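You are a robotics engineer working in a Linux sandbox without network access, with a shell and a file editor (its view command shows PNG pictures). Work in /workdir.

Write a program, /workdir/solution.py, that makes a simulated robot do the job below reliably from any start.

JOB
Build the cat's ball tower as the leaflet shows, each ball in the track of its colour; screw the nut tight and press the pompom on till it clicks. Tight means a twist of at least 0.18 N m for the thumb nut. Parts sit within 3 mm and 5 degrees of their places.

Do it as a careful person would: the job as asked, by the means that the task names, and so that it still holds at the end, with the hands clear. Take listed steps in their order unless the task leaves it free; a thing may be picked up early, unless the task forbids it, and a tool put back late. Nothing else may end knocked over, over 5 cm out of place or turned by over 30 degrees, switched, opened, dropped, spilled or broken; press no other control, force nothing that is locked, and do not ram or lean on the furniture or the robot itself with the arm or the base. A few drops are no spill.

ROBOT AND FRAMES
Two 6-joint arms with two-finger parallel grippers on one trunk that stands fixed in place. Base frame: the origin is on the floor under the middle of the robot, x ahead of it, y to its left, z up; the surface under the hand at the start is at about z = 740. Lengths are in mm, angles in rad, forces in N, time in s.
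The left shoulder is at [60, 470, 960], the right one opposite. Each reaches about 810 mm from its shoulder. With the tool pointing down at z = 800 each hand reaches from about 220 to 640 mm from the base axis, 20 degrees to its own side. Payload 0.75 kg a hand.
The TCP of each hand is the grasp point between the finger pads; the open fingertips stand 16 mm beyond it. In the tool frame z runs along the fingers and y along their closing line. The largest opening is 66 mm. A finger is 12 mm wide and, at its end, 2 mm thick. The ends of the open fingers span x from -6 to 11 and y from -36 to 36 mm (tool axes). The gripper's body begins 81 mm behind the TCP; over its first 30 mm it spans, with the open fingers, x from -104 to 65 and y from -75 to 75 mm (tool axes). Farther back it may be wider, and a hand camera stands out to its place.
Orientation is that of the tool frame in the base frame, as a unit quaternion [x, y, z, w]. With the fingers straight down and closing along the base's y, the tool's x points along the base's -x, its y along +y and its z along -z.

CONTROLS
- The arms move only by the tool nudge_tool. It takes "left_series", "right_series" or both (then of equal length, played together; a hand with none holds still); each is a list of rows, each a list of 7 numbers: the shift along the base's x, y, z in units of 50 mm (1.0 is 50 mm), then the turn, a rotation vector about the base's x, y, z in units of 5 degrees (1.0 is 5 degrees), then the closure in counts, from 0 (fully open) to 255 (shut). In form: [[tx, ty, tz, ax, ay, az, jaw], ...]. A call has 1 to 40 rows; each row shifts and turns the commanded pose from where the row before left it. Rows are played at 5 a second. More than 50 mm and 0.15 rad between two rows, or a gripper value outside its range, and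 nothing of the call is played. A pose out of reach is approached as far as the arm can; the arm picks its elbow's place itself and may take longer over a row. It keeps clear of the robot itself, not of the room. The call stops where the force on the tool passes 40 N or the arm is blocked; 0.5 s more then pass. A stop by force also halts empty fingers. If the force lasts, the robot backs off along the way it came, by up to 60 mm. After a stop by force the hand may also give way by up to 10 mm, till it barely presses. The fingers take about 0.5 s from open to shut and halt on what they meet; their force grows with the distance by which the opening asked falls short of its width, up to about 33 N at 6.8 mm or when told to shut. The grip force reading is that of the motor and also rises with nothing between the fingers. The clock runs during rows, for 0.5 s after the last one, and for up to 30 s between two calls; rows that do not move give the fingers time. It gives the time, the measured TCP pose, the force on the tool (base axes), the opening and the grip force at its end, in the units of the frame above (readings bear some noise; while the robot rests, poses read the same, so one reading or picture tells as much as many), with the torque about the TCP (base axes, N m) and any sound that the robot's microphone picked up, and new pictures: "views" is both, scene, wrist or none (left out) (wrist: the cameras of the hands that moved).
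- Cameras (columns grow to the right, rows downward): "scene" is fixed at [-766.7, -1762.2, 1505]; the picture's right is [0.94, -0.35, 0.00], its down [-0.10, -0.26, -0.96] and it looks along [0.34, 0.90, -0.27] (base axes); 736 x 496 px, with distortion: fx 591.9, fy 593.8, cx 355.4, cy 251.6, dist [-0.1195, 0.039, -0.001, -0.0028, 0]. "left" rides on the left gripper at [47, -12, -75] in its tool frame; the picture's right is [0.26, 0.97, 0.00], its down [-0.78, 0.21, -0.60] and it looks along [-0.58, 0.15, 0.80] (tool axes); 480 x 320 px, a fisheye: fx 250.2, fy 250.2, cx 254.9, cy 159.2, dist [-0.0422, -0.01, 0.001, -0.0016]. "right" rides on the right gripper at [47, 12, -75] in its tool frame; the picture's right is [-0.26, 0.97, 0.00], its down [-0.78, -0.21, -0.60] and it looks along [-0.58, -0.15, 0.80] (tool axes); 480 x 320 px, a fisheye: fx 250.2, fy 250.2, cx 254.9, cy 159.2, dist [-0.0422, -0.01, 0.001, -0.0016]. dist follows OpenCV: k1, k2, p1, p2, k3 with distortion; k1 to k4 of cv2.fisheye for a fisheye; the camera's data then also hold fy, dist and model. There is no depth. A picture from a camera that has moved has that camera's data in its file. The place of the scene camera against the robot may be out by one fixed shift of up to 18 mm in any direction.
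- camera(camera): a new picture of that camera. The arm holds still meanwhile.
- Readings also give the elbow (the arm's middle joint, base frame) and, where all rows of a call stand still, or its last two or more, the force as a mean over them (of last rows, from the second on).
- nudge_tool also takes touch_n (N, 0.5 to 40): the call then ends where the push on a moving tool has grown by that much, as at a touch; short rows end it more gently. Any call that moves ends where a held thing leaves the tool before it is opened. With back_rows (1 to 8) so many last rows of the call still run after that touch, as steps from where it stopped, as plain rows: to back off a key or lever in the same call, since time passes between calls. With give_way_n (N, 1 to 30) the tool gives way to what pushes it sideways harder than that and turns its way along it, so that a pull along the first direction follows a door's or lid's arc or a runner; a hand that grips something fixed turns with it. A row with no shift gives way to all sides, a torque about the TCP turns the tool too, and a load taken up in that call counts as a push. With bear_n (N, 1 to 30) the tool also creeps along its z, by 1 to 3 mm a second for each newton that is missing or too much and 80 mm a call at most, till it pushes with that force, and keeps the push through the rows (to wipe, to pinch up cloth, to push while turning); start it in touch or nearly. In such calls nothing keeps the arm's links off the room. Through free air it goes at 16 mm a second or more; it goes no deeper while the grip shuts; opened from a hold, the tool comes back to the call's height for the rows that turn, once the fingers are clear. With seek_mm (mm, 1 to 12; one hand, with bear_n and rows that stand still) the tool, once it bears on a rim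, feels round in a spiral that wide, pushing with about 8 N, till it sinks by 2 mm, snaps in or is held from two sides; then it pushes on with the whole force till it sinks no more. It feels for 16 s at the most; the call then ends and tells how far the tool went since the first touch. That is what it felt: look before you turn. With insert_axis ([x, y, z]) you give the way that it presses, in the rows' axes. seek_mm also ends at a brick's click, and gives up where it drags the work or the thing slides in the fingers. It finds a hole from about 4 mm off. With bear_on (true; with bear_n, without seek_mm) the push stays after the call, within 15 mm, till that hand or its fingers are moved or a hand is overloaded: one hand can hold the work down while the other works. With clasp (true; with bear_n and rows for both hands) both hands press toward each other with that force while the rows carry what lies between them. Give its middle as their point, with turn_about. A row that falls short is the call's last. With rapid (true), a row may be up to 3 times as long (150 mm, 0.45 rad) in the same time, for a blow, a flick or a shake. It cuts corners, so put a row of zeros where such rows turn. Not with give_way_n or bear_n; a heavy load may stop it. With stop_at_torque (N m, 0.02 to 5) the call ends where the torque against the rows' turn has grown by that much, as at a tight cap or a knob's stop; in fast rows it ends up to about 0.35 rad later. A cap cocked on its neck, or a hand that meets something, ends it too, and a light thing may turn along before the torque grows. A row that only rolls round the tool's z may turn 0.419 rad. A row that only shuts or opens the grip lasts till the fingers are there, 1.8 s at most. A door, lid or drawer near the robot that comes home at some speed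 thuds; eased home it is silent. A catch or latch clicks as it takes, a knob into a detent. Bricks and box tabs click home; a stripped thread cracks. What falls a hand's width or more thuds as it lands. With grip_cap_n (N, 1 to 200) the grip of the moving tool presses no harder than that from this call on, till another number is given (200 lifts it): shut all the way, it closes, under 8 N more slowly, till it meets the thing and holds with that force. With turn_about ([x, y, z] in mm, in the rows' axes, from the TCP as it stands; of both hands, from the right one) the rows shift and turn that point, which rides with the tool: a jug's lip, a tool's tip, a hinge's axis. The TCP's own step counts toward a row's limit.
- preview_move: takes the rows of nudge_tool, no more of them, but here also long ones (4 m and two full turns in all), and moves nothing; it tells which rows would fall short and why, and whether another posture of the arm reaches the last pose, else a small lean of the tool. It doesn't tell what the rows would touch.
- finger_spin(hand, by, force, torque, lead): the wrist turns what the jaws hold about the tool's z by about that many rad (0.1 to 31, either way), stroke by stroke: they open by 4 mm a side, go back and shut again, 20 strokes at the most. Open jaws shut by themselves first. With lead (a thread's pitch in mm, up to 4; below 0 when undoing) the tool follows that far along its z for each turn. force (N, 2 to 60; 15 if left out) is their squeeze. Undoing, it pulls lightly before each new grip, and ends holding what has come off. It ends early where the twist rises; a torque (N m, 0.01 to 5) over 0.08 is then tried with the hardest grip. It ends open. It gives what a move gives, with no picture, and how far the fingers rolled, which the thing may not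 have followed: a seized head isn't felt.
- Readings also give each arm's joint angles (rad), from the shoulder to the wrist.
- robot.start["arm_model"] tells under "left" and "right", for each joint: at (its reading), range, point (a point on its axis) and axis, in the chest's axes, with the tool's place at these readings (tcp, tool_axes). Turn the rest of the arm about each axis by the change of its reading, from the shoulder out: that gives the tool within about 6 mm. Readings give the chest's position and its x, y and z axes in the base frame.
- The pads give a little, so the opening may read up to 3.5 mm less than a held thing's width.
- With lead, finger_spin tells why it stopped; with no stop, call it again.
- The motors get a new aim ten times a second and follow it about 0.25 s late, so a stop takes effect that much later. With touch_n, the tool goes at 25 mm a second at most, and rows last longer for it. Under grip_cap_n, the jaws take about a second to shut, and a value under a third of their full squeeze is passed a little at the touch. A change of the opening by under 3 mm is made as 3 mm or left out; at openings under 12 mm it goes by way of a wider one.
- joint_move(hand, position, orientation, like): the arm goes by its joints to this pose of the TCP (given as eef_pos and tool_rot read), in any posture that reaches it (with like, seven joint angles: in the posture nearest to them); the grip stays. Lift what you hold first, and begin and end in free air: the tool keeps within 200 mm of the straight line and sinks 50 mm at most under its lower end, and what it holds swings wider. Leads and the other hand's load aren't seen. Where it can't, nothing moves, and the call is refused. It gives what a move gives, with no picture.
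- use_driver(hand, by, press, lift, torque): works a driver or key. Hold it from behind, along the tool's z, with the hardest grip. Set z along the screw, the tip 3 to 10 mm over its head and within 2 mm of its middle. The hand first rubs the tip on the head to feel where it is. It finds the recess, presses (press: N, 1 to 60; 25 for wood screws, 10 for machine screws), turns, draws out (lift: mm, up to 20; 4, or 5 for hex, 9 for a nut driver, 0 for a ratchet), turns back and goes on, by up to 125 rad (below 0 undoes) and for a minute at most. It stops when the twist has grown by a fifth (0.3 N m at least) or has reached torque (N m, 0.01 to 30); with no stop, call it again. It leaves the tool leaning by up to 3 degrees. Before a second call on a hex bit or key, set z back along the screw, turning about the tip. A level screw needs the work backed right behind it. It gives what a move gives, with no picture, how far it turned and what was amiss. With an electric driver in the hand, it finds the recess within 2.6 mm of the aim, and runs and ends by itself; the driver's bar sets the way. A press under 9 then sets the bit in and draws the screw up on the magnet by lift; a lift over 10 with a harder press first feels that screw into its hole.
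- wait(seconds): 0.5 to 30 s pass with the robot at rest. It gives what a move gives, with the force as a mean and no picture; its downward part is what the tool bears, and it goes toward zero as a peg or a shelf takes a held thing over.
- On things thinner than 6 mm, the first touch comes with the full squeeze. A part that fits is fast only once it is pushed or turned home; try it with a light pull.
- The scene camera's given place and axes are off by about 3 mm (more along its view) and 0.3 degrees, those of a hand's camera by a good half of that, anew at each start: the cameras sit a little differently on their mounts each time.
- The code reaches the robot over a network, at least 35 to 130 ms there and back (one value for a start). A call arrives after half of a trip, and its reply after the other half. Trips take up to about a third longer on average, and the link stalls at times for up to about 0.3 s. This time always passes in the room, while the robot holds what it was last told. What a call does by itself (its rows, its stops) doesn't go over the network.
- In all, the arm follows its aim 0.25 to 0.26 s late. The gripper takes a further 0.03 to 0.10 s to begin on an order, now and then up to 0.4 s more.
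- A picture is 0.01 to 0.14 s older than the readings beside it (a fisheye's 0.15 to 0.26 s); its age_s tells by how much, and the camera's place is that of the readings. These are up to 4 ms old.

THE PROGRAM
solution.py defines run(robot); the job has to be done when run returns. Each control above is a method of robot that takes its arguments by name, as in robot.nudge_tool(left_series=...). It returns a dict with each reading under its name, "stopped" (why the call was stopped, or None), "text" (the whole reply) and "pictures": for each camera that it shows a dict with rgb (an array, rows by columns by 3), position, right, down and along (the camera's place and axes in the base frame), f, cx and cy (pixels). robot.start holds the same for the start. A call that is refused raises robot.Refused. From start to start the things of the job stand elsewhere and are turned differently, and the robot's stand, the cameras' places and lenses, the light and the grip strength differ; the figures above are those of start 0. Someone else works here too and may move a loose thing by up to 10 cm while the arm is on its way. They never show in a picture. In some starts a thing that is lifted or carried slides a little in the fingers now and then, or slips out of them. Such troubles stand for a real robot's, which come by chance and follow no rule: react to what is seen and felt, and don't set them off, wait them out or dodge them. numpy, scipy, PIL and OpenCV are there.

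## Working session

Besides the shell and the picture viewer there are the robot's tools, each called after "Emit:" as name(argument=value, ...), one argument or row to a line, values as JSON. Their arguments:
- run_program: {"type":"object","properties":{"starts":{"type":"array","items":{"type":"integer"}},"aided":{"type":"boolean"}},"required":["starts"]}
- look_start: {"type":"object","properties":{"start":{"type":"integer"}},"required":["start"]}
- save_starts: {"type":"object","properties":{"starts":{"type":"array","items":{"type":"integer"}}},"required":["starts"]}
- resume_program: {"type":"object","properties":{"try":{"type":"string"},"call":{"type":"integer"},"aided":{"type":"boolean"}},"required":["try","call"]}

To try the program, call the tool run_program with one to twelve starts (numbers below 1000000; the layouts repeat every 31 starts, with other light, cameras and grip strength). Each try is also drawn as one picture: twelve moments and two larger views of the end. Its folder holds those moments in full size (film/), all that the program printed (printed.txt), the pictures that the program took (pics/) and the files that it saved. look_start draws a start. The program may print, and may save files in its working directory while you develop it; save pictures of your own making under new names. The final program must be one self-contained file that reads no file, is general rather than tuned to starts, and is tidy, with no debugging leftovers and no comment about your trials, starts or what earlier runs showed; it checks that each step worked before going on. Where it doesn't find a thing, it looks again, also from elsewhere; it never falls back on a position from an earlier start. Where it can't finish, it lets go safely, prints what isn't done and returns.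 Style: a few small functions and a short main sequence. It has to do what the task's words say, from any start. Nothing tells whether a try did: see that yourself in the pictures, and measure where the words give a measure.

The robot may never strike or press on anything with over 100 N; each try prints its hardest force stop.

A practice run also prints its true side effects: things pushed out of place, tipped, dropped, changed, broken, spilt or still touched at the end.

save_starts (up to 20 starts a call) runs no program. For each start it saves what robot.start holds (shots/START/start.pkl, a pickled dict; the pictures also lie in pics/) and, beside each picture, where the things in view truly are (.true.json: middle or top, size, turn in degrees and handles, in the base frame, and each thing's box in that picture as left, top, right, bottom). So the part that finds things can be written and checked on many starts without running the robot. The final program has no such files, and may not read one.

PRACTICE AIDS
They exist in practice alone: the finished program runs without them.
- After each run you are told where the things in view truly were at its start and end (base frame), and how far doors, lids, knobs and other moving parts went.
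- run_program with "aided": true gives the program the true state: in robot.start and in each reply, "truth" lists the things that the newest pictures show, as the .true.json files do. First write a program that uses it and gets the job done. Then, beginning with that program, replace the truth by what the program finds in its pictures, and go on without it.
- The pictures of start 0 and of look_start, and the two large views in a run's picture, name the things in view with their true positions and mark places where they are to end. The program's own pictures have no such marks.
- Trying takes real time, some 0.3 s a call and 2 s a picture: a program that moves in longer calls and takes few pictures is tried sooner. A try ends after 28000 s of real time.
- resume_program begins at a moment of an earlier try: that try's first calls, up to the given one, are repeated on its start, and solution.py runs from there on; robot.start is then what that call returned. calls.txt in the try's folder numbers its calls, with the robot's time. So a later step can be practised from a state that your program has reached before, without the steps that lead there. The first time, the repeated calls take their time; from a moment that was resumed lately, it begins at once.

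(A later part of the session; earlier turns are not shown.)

Emit:
run_program(
  starts=[1,3,8],
  aided=true,
)

```text
start 1: the program ran to its end; ended at 222 s after 66 calls; force stops 0; side effects: wj spacer2 is still touched; wj spacer2 does not stay where it was left; picture: runs/010_start1/film.png
truly, at the start (base frame, mm): tower base middle [488.0, -32.0, 850.0], turned -90.0 degrees; blue ball middle [487.0, -185.0, 756.0], turned 74.0 degrees; tower spacer middle [367.0, 288.0, 751.0], turned 171.0 degrees; green track middle [500.0, 262.0, 750.0], turned -90.0 degrees; green ball middle [476.0, -437.0, 756.0], turned 14.0 degrees; tower spacer middle [337.0, -23.0, 751.0], turned 167.0 degrees; yellow track middle [525.0, -307.0, 750.0], turned -90.0 degrees; yellow ball middle [427.0, -460.0, 756.0], turned 145.0 degrees; tower spacer middle [315.0, 356.0, 751.0], turned -124.0 degrees; orange track middle [372.0, -208.0, 750.0], turned -90.0 degrees; orange ball middle [393.0, -456.0, 756.0], turned -139.0 degrees; tower spacer middle [467.0, 127.0, 751.0], turned -47.0 degrees; tower roof middle [350.0, 137.0, 749.0], turned -91.0 degrees; thumb nut middle [574.0, -459.0, 747.0], turned -82.0 degrees; pompom teaser middle [668.0, -316.0, 752.0], turned 49.0 degrees; ball stand middle [338.0, -357.0, 744.0], turned -90.0 degrees
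truly, at the end (base frame, mm): tower base middle [489.0, -31.0, 852.0], turned -90.0 degrees; blue ball middle [487.0, -185.0, 756.0], turned 74.0 degrees; tower spacer middle [367.0, 288.0, 751.0], turned 171.0 degrees; green track middle [500.0, 262.0, 750.0], turned -90.0 degrees; green ball middle [476.0, -437.0, 756.0], turned 14.0 degrees; tower spacer middle [491.0, -29.0, 937.0], turned 156.0 degrees; yellow track middle [525.0, -307.0, 750.0], turned -90.0 degrees; yellow ball middle [427.0, -460.0, 756.0], turned 145.0 degrees; tower spacer middle [315.0, 356.0, 751.0], turned -124.0 degrees; orange track middle [372.0, -208.0, 750.0], turned -90.0 degrees; orange ball middle [393.0, -456.0, 756.0], turned -139.0 degrees; tower spacer middle [467.0, 127.0, 751.0], turned -47.0 degrees; tower roof middle [350.0, 137.0, 749.0], turned -91.0 degrees; thumb nut middle [574.0, -459.0, 747.0], turned -82.0 degrees; pompom teaser middle [668.0, -316.0, 752.0], turned 49.0 degrees; ball tower leaflet middle [712.0, -32.0, 873.0], turned -90.0 degrees
FAILED the spacer stuck on the post

start 3: the program ran to its end; ended at 281 s after 97 calls; force stops 1, the hardest at 40 N; side effects: wj label feed is still touched; picture: runs/010_start3/film.png
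truly, at the start (base frame, mm): tower base middle [488.0, -83.0, 850.0], turned -90.0 degrees; blue ball middle [671.0, -505.0, 756.0], turned -118.0 degrees; tower spacer middle [334.0, 189.0, 751.0], turned -115.0 degrees; green track middle [490.0, 226.0, 750.0], turned -85.0 degrees; green ball middle [330.0, -426.0, 760.0], turned 31.0 degrees; tower spacer middle [347.0, 302.0, 751.0], turned 82.0 degrees; yellow track middle [525.0, -358.0, 750.0], turned -90.0 degrees; yellow ball middle [592.0, -493.0, 756.0], turned -61.0 degrees; tower spacer middle [517.0, 69.0, 751.0], turned 52.0 degrees; orange track middle [363.0, -270.0, 750.0], turned -91.0 degrees; orange ball middle [300.0, -510.0, 756.0], turned -164.0 degrees; tower spacer middle [580.0, 71.0, 751.0], turned -168.0 degrees; tower roof middle [360.0, 77.0, 749.0], turned -90.0 degrees; thumb nut middle [511.0, -241.0, 747.0], turned -170.0 degrees; pompom teaser middle [502.0, -525.0, 752.0], turned 174.0 degrees; ball stand middle [358.0, -418.0, 744.0], turned -90.0 degrees
truly, at the end (base frame, mm): tower base middle [488.0, -83.0, 850.0], turned -90.0 degrees; blue ball middle [671.0, -505.0, 756.0], turned -118.0 degrees; tower spacer middle [488.0, -83.0, 778.0], turned -122.0 degrees; green track middle [490.0, 226.0, 750.0], turned -85.0 degrees; green ball middle [330.0, -426.0, 760.0], turned 31.0 degrees; tower spacer middle [347.0, 302.0, 751.0], turned 82.0 degrees; yellow track middle [525.0, -358.0, 750.0], turned -90.0 degrees; yellow ball middle [592.0, -493.0, 756.0], turned -61.0 degrees; tower spacer middle [517.0, 69.0, 751.0], turned 52.0 degrees; orange track middle [363.0, -270.0, 750.0], turned -91.0 degrees; orange ball middle [300.0, -510.0, 756.0], turned -164.0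 degrees; tower spacer middle [580.0, 71.0, 751.0], turned -168.0 degrees; tower roof middle [360.0, 77.0, 749.0], turned -90.0 degrees; thumb nut middle [511.0, -241.0, 747.0], turned -170.0 degrees; pompom teaser middle [502.0, -525.0, 752.0], turned 174.0 degrees; label feeder middle [595.0, -602.0, 777.0], turned -87.0 degrees
FAILED the blue ball is not in the fingers

start 8: the program ran to its end; ended at 202 s after 49 calls; force stops 0; side effects: none; picture: runs/010_start8/film.png
truly, at the start (base frame, mm): tower base middle [488.0, -82.0, 850.0], turned -90.0 degrees; blue ball middle [352.0, -493.0, 756.0], turned -163.0 degrees; tower spacer middle [358.0, 237.0, 751.0], turned -173.0 degrees; green track middle [500.0, 212.0, 750.0], turned -90.0 degrees; green ball middle [519.0, -232.0, 756.0], turned -120.0 degrees; tower spacer middle [299.0, 232.0, 751.0], turned -69.0 degrees; yellow track middle [525.0, -357.0, 750.0], turned -90.0 degrees; yellow ball middle [548.0, -486.0, 756.0], turned 124.0 degrees; tower spacer middle [323.0, -49.0, 751.0], turned -72.0 degrees; orange track middle [372.0, -258.0, 750.0], turned -90.0 degrees; orange ball middle [365.0, -433.0, 760.0], turned -66.0 degrees; tower spacer middle [362.0, 318.0, 751.0], turned 82.0 degrees; tower roof middle [335.0, 86.0, 749.0], turned -90.0 degrees; thumb nut middle [765.0, -369.0, 747.0], turned 42.0 degrees; pompom teaser middle [455.0, -463.0, 752.0], turned 127.0 degrees; ball stand middle [357.0, -404.0, 744.0], turned -90.0 degrees
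truly, at the end (base frame, mm): tower base middle [488.0, -82.0, 850.0], turned -90.0 degrees; blue ball middle [352.0, -493.0, 756.0], turned -163.0 degrees; tower spacer middle [358.0, 237.0, 751.0], turned -173.0 degrees; green track middle [500.0, 212.0, 750.0], turned -90.0 degrees; green ball middle [519.0, -232.0, 756.0], turned -120.0 degrees; tower spacer middle [299.0, 232.0, 751.0], turned -69.0 degrees; yellow track middle [525.0, -357.0, 750.0], turned -90.0 degrees; yellow ball middle [548.0, -486.0, 756.0], turned 124.0 degrees; tower spacer middle [323.0, -49.0, 751.0], turned -72.0 degrees; orange track middle [372.0, -258.0, 750.0], turned -90.0 degrees; orange ball middle [365.0, -433.0, 760.0], turned -66.0 degrees; tower spacer middle [362.0, 318.0, 751.0], turned 82.0 degrees; tower roof middle [335.0, 86.0, 749.0], turned -90.0 degrees; thumb nut middle [765.0, -369.0, 747.0], turned 42.0 degrees; pompom teaser middle [455.0, -463.0, 752.0], turned 127.0 degrees; dental chew box middle [350.0, -578.0, 756.0], turned -6.0 degrees
FAILED the left arm was stopped on its way
```

```bash
cd /workdir; ls; ls runs | tail; wc -l src/*.py dev/*.py
```

```text
__pycache__
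dev
pics
runs
shots
solution.py
src
start0
tmp
008_start1
008_start11
008_start13
008_start14
008_start3
008_start8
009_start1
010_start1
010_start3
010_start8
   68 src/a_head.py
  188 src/b_arm.py
  224 src/c_view.py
  167 src/d_scene.py
  139 src/e_steps.py
   66 dev/base0.py
   27 dev/cam0.py
   10 dev/mont.py
   19 dev/off.py
   34 dev/rec.py
  942 total
```

```bash
cd /workdir; cat src/a_head.py src/b_arm.py
```

```text
"""Builds the cat's ball tower as the leaflet shows.

The hands calibrate themselves on the parts lying on the table. Each part is then
found with a hand camera, gripped with the hand leaning clear of the post, and
carried all the way down to its seat. Lengths are in mm, directions in degrees.
"""
from collections import Counter

import cv2
import numpy as np
from scipy.ndimage import gaussian_filter1d, maximum_filter, minimum_filter1d
from scipy.optimize import least_squares
from scipy.spatial import cKDTree
from scipy.spatial.transform import Rotation

UP = np.array([0.0, 0.0, 1.0])
TABLE = 740.0
POST_TOP = TABLE + 221.0
TRAVEL = POST_TOP + 24.0
FULL_OPENING = 66.0


class Failed(Exception):
    """A step did not work."""


# ---------------------------------------------------------------- geometry

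def about_z(angle):
    c, s = np.cos(angle), np.sin(angle)
    return np.array([[c, -s, 0], [s, c, 0], [0, 0, 1]])


def about_y(angle):
    c, s = np.cos(angle), np.sin(angle)
    return np.array([[c, 0, s], [0, 1, 0], [-s, 0, c]])


def lean(azimuth, tilt):
    """Tool axes with the fingers `tilt` off the vertical toward `azimuth`, the camera on top."""
    return about_z(np.radians(azimuth + 180)) @ about_y(np.radians(180 + tilt))


def level(azimuth):
    return about_z(np.radians(azimuth))[:, 0]


def bearing(vector):
    return np.degrees(np.arctan2(vector[1], vector[0]))


def unit(vectors):
    return vectors / (np.linalg.norm(vectors, axis=-1, keepdims=True) + 1e-12)


def at_height(point, z):
    return np.array([point[0], point[1], z], float)


def apart(a, b):
    """Distance on the table."""
    return float(np.hypot(a[0] - b[0], a[1] - b[1]))


def turn_between(start, end):
    return Rotation.from_matrix(end @ start.T).as_rotvec()




# ---------------------------------------------------------------- arms

GRIP = np.array([-1.5, 0.0, 9.0])
# Joint offsets, the shoulder's shift, and the hand camera's shift and turn on its mount.
LIKELY_ERRORS = np.repeat([0.012, 0.045, 4.0, 3.0, 0.003], 3)


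class Arm:
    """One arm: its kinematics, their calibration, and moves that make up for joint friction.

    Moves steer `held`, a point in tool axes: the middle of the grip, or the foot of a gripped part.
    """

    LOW = np.array([-2.9, -1.6, 0.45, -2.9, 0.27, -2.97])
    HIGH = np.array([2.9, 1.19, 2.9, 2.9, 2.1, 2.97])
    LEVER = np.array([600.0, 600.0, 450.0, 150.0, 200.0, 60.0])

    def __init__(self, robot, side):
        self.robot, self.side = robot, side
        self.sign = 1 if side == "right" else -1
        model = robot.start["arm_model"][side]
        shoulder, elbow, wrist = (np.array(model["point"][i]) for i in (1, 3, 5))
        self.shoulder = shoulder + robot.start["chest position"]
        self.links = [np.linalg.norm(v) for v in (elbow - shoulder, wrist - elbow, model["tcp"] - wrist)]
        self.crook = np.arccos(unit(elbow - shoulder) @ unit(wrist - elbow)) - model["at"][3]
        self.errors = np.zeros(len(LIKELY_ERRORS))
        self.lag_up = np.array([-3, 4, 0, -6, -4, -6]) / 1000
        self.lag_down = np.array([3, 26, 16, 4, 5, 6]) / 1000
        self.opening_asked, self.held = FULL_OPENING, GRIP
        self.read(robot.start)
        tcp, axes = self.forward(self.q)
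        picture = robot.start["pictures"][side]
        camera = Rotation.from_matrix(np.column_stack([picture["right"], picture["down"], picture["along"]]))
        self.mount = axes.T @ (picture["position"] - tcp), axes.T @ camera.as_matrix()
        self.aim, self.anchored = self.q.copy(), False

    def forward(self, q):
        swing = about_z(self.sign * q[0])
        forearm = swing @ about_y(q[1] + q[2])
        axes = forearm @ about_z(self.sign * q[3]) @ about_y(q[4]) @ about_z(self.sign * q[5])
        upper = swing @ about_y(q[1] - self.crook)
        return self.shoulder + np.column_stack([upper[:, 2], forearm[:, 2], axes[:, 2]]) @ self.links, axes

    def inverse(self, tcp, axes):
        upper, fore, hand = self.links
        wrist = tcp - hand * axes[:, 2] - self.shoulder
        bend = np.arccos(np.clip((wrist @ wrist - upper ** 2 - fore ** 2) / (2 * upper * fore), -1, 1))
        swing = np.arctan2(wrist[1], wrist[0])
        lift = (np.arctan2(np.hypot(*wrist[:2]), wrist[2])
                - np.arctan2(fore * np.sin(bend), upper + fore * np.cos(bend)))
        m = (about_z(swing) @ about_y(lift + bend)).T @ axes
        return np.array([self.sign * swing, lift + self.crook, bend - self.crook,
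                         self.sign * np.arctan2(m[1, 2], m[0, 2]), np.arccos(np.clip(m[2, 2], -1, 1)),
                         self.sign * np.arctan2(m[2, 1], -m[2, 0])])

    def tool(self, q=None):
        """Where the TCP truly is at these joint readings, and the tool's axes."""
        tcp, axes = self.forward((self.q if q is None else q) + self.errors[:6])
        return tcp + self.errors[6:9], axes

    def pose(self, q=None):
        tcp, axes = self.tool(q)
        return tcp + axes @ self.held, axes

    def joints(self, point, axes):
        """The joint readings that truly give this pose."""
        return self.inverse(point - axes @ self.held - self.errors[6:9], axes) - self.errors[:6]

    def reaches(self, point, axes):
        q = self.joints(point, axes)
        return bool(np.all(q > self.LOW) and np.all(q < self.HIGH))

    def nearest(self, point, axes):
        """The joint readings for a pose, drawn in toward the shoulder if it is too far out."""
        for _ in range(80):
            q = self.joints(point, axes)
            if q[2] > self.LOW[2] - 0.03:
                break
            point = point - 3 * level(self.outward(point))
        return q

    def outward(self, point):
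        return bearing(point - self.shoulder)

    def facing(self, point, offset, tilt):
        """Tool axes for a point, turned by `offset` from the arm's own direction."""
        return lean(self.outward(point) + offset, tilt)

    def read(self, reply):
        self.reply = reply
        self.q = self.inverse(np.array(reply[self.side + "_eef_pos"]),
                              Rotation.from_quat(reply[self.side + "_tool_rot"]).as_matrix())
        self.opening = reply[self.side + "_opening"]
        self.force = np.array(reply[self.side + "_contact_force"])

    def lose_aim(self):
        self.aim, self.anchored = self.q - (self.lag_up + self.lag_down) / 2, False

    def anchor(self):
        """Sets the commanded pose to a known value. Only in free air."""
        self.lose_aim()
        self.aim[2] = max(self.aim[2], 0.35)
        tcp, axes = self.forward(self.aim)
        self.read(self.robot.joint_move(hand=self.side, position=tcp.tolist(),
                                        orientation=Rotation.from_matrix(axes).as_quat().tolist(),
                                        like=np.insert(self.aim, 2, 0).tolist()))
        self.anchored = True

    def play(self, aims, rest=2, **options):
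        """Commands these joint aims, a row each. Tells whether they ran to the end."""
        jaw = float(np.clip(255 * (1 - self.opening_asked / FULL_OPENING), 0, 255))
        rows, (tcp, axes) = [], self.forward(self.aim)
        for aim in aims:
            next_tcp, next_axes = self.forward(aim)
            shift, turn = next_tcp - tcp, turn_between(axes, next_axes)
            parts = int(max(np.linalg.norm(shift) / 48, np.linalg.norm(turn) / 0.145)) + 1
            rows += [[*(shift / 50 / parts).tolist(), *(np.degrees(turn) / 5 / parts).tolist(), jaw]] * parts
            tcp, axes, self.aim = next_tcp, next_axes, aim
        rows += [[0, 0, 0, 0, 0, 0, jaw]] * rest
        for first in range(0, len(rows), 40):
            self.read(self.robot.nudge_tool(**{self.side + "_series": rows[first:first + 40]}, **options))
            if self.reply["stopped"] or "short by" in self.reply["text"]:
                self.lose_aim()
                return False
        return True

    def follow(self, path, learn=True, **options):
        """Moves through joint readings, leading each joint by the lag it shows in its direction."""
        lag, passed, heading, aims = self.q - self.aim, self.q, np.zeros(6), []
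        for q in path:
            moving = np.abs(q - passed) * self.LEVER > 0.3
            heading = np.where(moving, np.sign(q - passed), heading)
            passed = np.where(moving, q, passed)
            lag = np.where(heading > 0, self.lag_up, np.where(heading < 0, self.lag_down, lag))
            aims.append(np.maximum(passed - lag, self.LOW - 0.1))
        whole = self.play(aims, **options)
        if whole and learn:
            lag = np.clip(self.q - self.aim, -0.08, 0.08)
            self.lag_up = np.where(heading > 0, lag, np.minimum(self.lag_up, lag))
            self.lag_down = np.where(heading < 0, lag, np.maximum(self.lag_down, lag))
        return whole

    def line(self, start, end, step):
        """Joint readings along the straight line between two poses."""
        turn = turn_between(start[1], end[1])
        count = int(max(np.linalg.norm(end[0] - start[0]), 300 * np.linalg.norm(turn)) / step) + 1
        return [self.nearest(start[0] + s * (end[0] - start[0]), Rotation.from_rotvec(s * turn).as_matrix() @ start[1])
                for s in np.arange(1, count + 1) / count]

    def route(self, point, axes, height, step=30):
        """Joint readings that lead up to `height`, across, and down to a pose."""
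        here = self.pose()
        up = self.line(here, (at_height(here[0], max(height, here[0][2])), here[1]), step)
        over = at_height(point, max(height, point[2])), axes
        end = self.nearest(*over)
        count = int(np.linalg.norm((end - up[-1]) * np.maximum(self.LEVER, 230)) / step) + 1
        return up + list(np.linspace(up[-1], end, count + 1)) + [end] + self.line(over, (point, axes), step)

    def go(self, point, axes=None, step=15, **options):
        """Moves in a straight line."""
        here = self.pose()
        return self.follow(self.line(here, (point, here[1] if axes is None else axes), step), **options)

    def travel(self, point, axes, height=TRAVEL):
        if not self.follow(self.route(point, axes, height)):
            raise Failed(f"the {self.side} arm was stopped on its way")

    def settle(self, point, axes, within, tries=6):
        """Corrects until the pose is met within so many mm."""
        for _ in range(tries):
            now, now_axes = self.pose()
            if max(np.linalg.norm((now - point) * [1, 1, 0.7]), 50 * np.linalg.norm(turn_between(now_axes, axes))) < within:
                return
            self.follow([self.nearest(point, axes)])

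    def set_opening(self, opening, **options):
        self.opening_asked = opening
        self.play([], rest=3, **options)

    def look(self):
        self.play([], rest=1, views="wrist")
        return View(self)

    def park(self):
        home = self.shoulder + [270, 0, 80]
        self.travel(home, self.facing(home, 180, 0))
```

```bash
cd /workdir; cat src/c_view.py
```

```text
# ---------------------------------------------------------------- parts

class Kind:
    """A round part. `paint` is a hue with its least saturation, or a word for it.

    `edges` are its outlines, each made of (radius, height) circles; a hole's radius is negative.
    It is searched for at the height `face`, and gripped at the height `grip`, where it is `width` wide.
    """

    def __init__(self, name, paint, radius, height, edges, face, grip=0.0, width=30.0, floor=0.0):
        self.name, self.paint, self.radius, self.height = name, paint, radius, height
        self.edges = [np.array(circles, float) for circles in edges]
        self.face, self.grip, self.width, self.floor = face, grip, width, floor


def track(name, hue, radius):
    return Kind(name, (hue, 0.3), radius, 20, [[(radius, 16), (radius, 1)], [(-6.3, 20)]], 12, grip=15, floor=3)


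def ball(name, hue, radius=16):
    latitudes = np.radians(np.arange(-70, 71, 5))
    circles = [0, radius] + (radius - 0.2) * np.column_stack([np.cos(latitudes), np.sin(latitudes)])
    return Kind(name, (hue, 0.14), radius, 2 * radius, [circles], radius, grip=radius, width=2 * radius)


BASE = Kind("base", (217, 0.3), 106, 27, [[(106, 23.8), (106, 5)]], 18, floor=10)
TRACKS = [track("green track", 130, 94), track("yellow track", 50, 82), track("orange track", 20, 70)]
BALLS = [ball("blue ball", 207), ball("green ball", 131), ball("yellow ball", 56), ball("orange ball", 31)]
ROOF = Kind("roof", (0, 0.3), 58, 18, [[(57.9, 1.8)], [(-6.3, 18)]], 3, grip=19)
SPACER = Kind("spacer", "white", 17, 22, [[(17.1, 22)], [(-6.3, 22)]], 22, grip=14, width=34)
NUT = Kind("nut", "black", 16, 14, [[(15.7, z) for z in range(0, 15, 2)]], 10, grip=10.5, width=32)
POMPOM, CAP = ball("pompom", 335, 10), ball("cap", 275, 12)
STAND = Kind("stand", "white", 56, 8, [], 8)
DISCS = [BASE, *TRACKS, ROOF]


# ---------------------------------------------------------------- pictures

FINGER = np.array([(-6, 0, 17), (-6, 3, 17), (3, 0, 17), (3, 3, 17), (26, 3, -38), (26, 22, -38), (30, 24, -50),
                   (22, 4, -66), (-26, 3, -47), (-22, 4, -66), (22, 26, -66)], float)
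AROUND = np.array([level(azimuth) for azimuth in range(0, 360, 5)])


def ramp(values, low, high):
    return np.clip((values - low) / (high - low), 0, 1)


def square(middle, reach, cell):
    """A level grid of points."""
    steps = cell * np.arange(-int(reach / cell), int(reach / cell) + 1)
    return middle + np.stack(np.meshgrid(steps, steps, [0], indexing="ij"), -1)[:, :, 0]


class View:
    """A hand camera's picture, with the joint readings at which it was taken."""

    def __init__(self, arm):
        picture = arm.reply["pictures"][arm.side]
        self.arm, self.q = arm, arm.q
        self.focal = np.array([picture["f"], picture["fy"]])
        self.middle = np.array([picture["cx"], picture["cy"]])
        self.lens = np.r_[picture["dist"][::-1], 1.0]
        rgb = cv2.GaussianBlur(picture["rgb"].astype(np.float32), (0, 0), 0.6)
        self.clear = self.free_of_fingers(rgb.shape[:2], arm.opening)
        self.grey = self.table_colour(rgb)
        self.rgb = rgb / self.grey
        self.hue, self.saturation, self.value = cv2.split(cv2.cvtColor(self.rgb, cv2.COLOR_RGB2HSV))

    def camera(self):
        (tcp, axes), (position, turn), errors = self.arm.tool(self.q), self.arm.mount, self.arm.errors
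        return tcp + axes @ (position + errors[9:12]), axes @ cv2.Rodrigues(errors[12:])[0] @ turn

    def through_lens(self, points):
        radius = np.hypot(points[..., :1], points[..., 1:2]) + 1e-9
        angle = np.minimum(np.arctan2(radius, points[..., 2:]), 1.6)
        return self.middle + self.focal * points[..., :2] / radius * angle * np.polyval(self.lens, angle ** 2)

    def pixels(self, points):
        position, axes = self.camera()
        return self.through_lens((points - position) @ axes)

    def free_of_fingers(self, shape, opening):
        clear = np.zeros(shape, np.uint8)
        cv2.circle(clear, tuple(self.middle.astype(int).tolist()), int(0.98 * self.focal[0]), 1, -1)
        for side in (1, -1):
            corners = (FINGER + [0, opening / 2, 0]) * [1, side, 1]
            points = np.linspace(corners, np.roll(corners, 1, 0), 4).reshape(-1, 3)
            outline = self.through_lens((points - self.arm.mount[0] - self.arm.errors[9:12]) @ self.arm.mount[1])
            cv2.fillConvexPoly(clear, cv2.convexHull(outline.astype(np.int32)), 0)
        return cv2.erode(clear, np.ones((9, 9), np.uint8))

    def table_colour(self, rgb):
        """The commonest grey under the hand, which sets white balance and brightness."""
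        points = square(at_height(self.camera()[0], TABLE), 400, 8)
        colours, seen = self.sample(rgb, points)
        colours = colours[seen & (points[..., 0] > 280)]
        grey = colours[(np.ptp(colours, axis=1) < 0.25 * colours.max(1)) & (colours.max(1) > 60)]
        return np.median(grey, 0) if len(grey) > 20 else np.full(3, 130, np.float32)

    def sample(self, image, points, slant=58):
        """The image at a grid of points, and which of them are in sight from above."""
        columns, rows = np.moveaxis(self.pixels(points).astype(np.float32), -1, 0)
        steep = unit(self.camera()[0] - points)[..., 2] > np.cos(np.radians(slant))
        seen = cv2.remap(self.clear, columns, rows, cv2.INTER_NEAREST) > 0
        return cv2.remap(image, columns, rows, cv2.INTER_LINEAR), seen & steep

    def likeness(self, paint):
        """From 0 to 1, how much each pixel looks like this paint."""
        if paint == "white":
            return ramp(self.value, 1.05, min(1.35, 245 / self.grey.max() + 0.06)) * ramp(self.saturation, 0.2, 0.12)
        if paint == "black":
            return ramp(self.value, 0.6, 0.42)
        hue, least = paint
        off = np.abs((self.hue - hue + 180) % 360 - 180)
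        return ramp(self.saturation, 0.6 * least, 1.4 * least) * ramp(off, *((13, 8) if hue < 90 else (24, 14)))

    def strength(self, paint):
        """An image that falls evenly across the edge of a part of this paint."""
        if paint in ("white", "black"):
            return self.rgb.mean(2) * (1 if paint == "white" else -1)
        tint = np.cos(np.radians(paint[0] - np.array([0, 120, 240]))).astype(np.float32)
        return self.rgb @ tint

    def edge(self, strength, circles, place, reach):
        """Rays through one edge, sought within `reach` of where it would be, their circles, and the count in sight."""
        position, axes = self.camera()
        pixel = np.linalg.norm(place - position) / self.focal[0]
        ways = AROUND[::int(np.clip(24 * pixel / abs(circles[:, 0]).max(), 1, 4))]
        extent = ((ways @ (place - position))[:, None] + circles[:, 0]) / (position[2] - place[2] - circles[:, 1])
        outer = circles[extent.argmax(1)]
        rims = place + outer[:, :1] * ways + outer[:, 1:] * UP
        reach = min(reach, 0.7 * abs(circles[:, 0]).max()) + 2 * pixel
        steps = np.arange(-reach, reach, pixel / 4)
        values, seen = self.sample(strength, rims[:, None] + steps[:, None] * ways[:, None], 70)
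        seen = minimum_filter1d(seen, 17, axis=1)
        if len(circles) == 2:
            # A wall that is seen nearly edge-on blurs into its rim.
            slant = -(unit(rims - position) * ways).sum(1)
            seen &= ((slant < 0.02) | (slant > 0.42))[:, None]
        fall = -4 * gaussian_filter1d(values, 2.5, axis=1, order=1, mode="nearest") * seen
        peak, rows = fall.argmax(1), np.arange(len(ways))
        sharp = (fall[rows, peak] > 0.03) & minimum_filter1d(seen, 7, axis=1, mode="constant")[rows, peak]
        rays = (rims + steps[peak, None] * ways - position) @ axes
        return rays[sharp], np.abs(outer[sharp]), [seen[:, len(steps) // 2].sum()]

    def outline(self, kind, place, reach):
        strength = self.strength(kind.paint)
        return [np.concatenate(x) for x in zip(*(self.edge(strength, circles, place, reach) for circles in kind.edges))]

    def gaps(self, outline, place):
        """By about how many pixels an outline misses a part standing at this place."""
        position, axes = self.camera()
        rays, circles = outline[0] @ axes.T, outline[1]
        hits = rays * ((place[2] + circles[:, 1] - position[2]) / rays[:, 2])[:, None]
        spokes = (position + hits - place) * [1, 1, 0]
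        length, distance = np.linalg.norm(spokes, axis=1), np.linalg.norm(hits, axis=1)
        across = np.sqrt(1 - ((spokes * hits).sum(1) / length / distance) ** 2)
        return (length - circles[:, 0]) * across * self.focal[0] / distance


def ring_mean(values, seen, inner, outer):
    """The mean over a ring round each cell, and the share of the ring that is seen."""
    radius = np.linalg.norm(square(np.zeros(3), outer, 1), axis=2)
    ring = ((radius >= inner) & (radius <= outer)).astype(np.float32)
    total, count = (cv2.filter2D(image.astype(np.float32), -1, ring / ring.sum(), borderType=cv2.BORDER_CONSTANT)
                    for image in (values * seen, seen))
    return total / np.maximum(count, 0.05), count


def spot(views, kind, middle, reach):
    """(score, place) of the patches of a part's colour and size round `middle`, the best first."""
    radius, height = kind.radius, kind.face
    cell = radius / (12 if radius > 30 else 8)
    points = square(middle + height * UP, reach + 1.5 * radius, cell)
    values, seen = np.array([view.sample(view.likeness(kind.paint), points) for view in views]).swapaxes(0, 1)
    count = seen.sum(0)
    values, seen, size = (values * seen).sum(0) / np.maximum(count, 1), count > 0, radius / cell
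    inside, share = ring_mean(values, seen, 0.5 * size, 0.88 * size)
    score = (inside - ring_mean(values, seen, 1.15 * size, 1.45 * size)[0]) * (share > 0.45)
    if kind is SPACER:
        score *= 1 - ring_mean(values, seen, 0, 0.2 * size)[0]
    peaks = (score > 0.3) & (score == maximum_filter(score, int(2 * size)))
    peaks &= np.linalg.norm(points - middle - height * UP, axis=2) <= reach
    return sorted(zip(score[peaks], points[peaks] - height * UP), key=lambda peak: -peak[0])


def fit(views, kind, place, reach=4.0, free_height=False):
    """A part's place from its outline, and the share of the outline in sight that agrees."""
    axes = np.eye(3)[:3 if free_height else 2]
    for width in (reach, max(reach / 2, 2), 2):
        outlines = [(view, view.outline(kind, place, width)) for view in views]

        def gaps(shift):
            return np.concatenate([view.gaps(outline, place + shift @ axes) for view, outline in outlines])
        if sum(len(outline[0]) for _, outline in outlines) < 12:
            return place, 0.0
        result = least_squares(gaps, np.zeros(len(axes)), loss="cauchy", f_scale=0.35 * width)
        place = place + result.x @ axes
    return place, np.sum(np.abs(result.fun) < 1.4) / max(sum(outline[2].sum() for _, outline in outlines), 20)


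def calibrate(arms, sightings):
    """Fits the arms' errors so that all sightings (view, kind, place) of each part agree."""
    kinds = list(dict.fromkeys(kind for _, kind, _ in sightings))
    places = {name: np.median([place for _, kind, place in sightings if kind is name], 0) for name in kinds}
    for reach in (None, 5.0, 2.5):
        outlines = [(view, kind, view.outline(kind, places[kind] if reach else place, reach or 2.5))
                    for view, kind, place in sightings]

        def gaps(x):
            for arm, errors in zip(arms, x[:len(arms) * len(LIKELY_ERRORS)].reshape(len(arms), -1)):
                arm.errors = errors * LIKELY_ERRORS
            for name, xy in zip(kinds, x[len(arms) * len(LIKELY_ERRORS):].reshape(-1, 2)):
                places[name] = at_height(10 * xy, TABLE)
            misses = np.concatenate([view.gaps(outline, places[name]) for view, name, outline in outlines])
            scale = 0.7 if reach else 3.0
            return np.r_[scale * np.sign(misses) * np.sqrt(np.log1p((misses / scale) ** 2)),
                         x[:len(arms) * len(LIKELY_ERRORS)]]
        start = np.concatenate([arm.errors / LIKELY_ERRORS for arm in arms] + [places[name][:2] / 10 for name in kinds])
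        result = least_squares(gaps, start, max_nfev=25)
        misses = gaps(result.x)
    return places, misses
```

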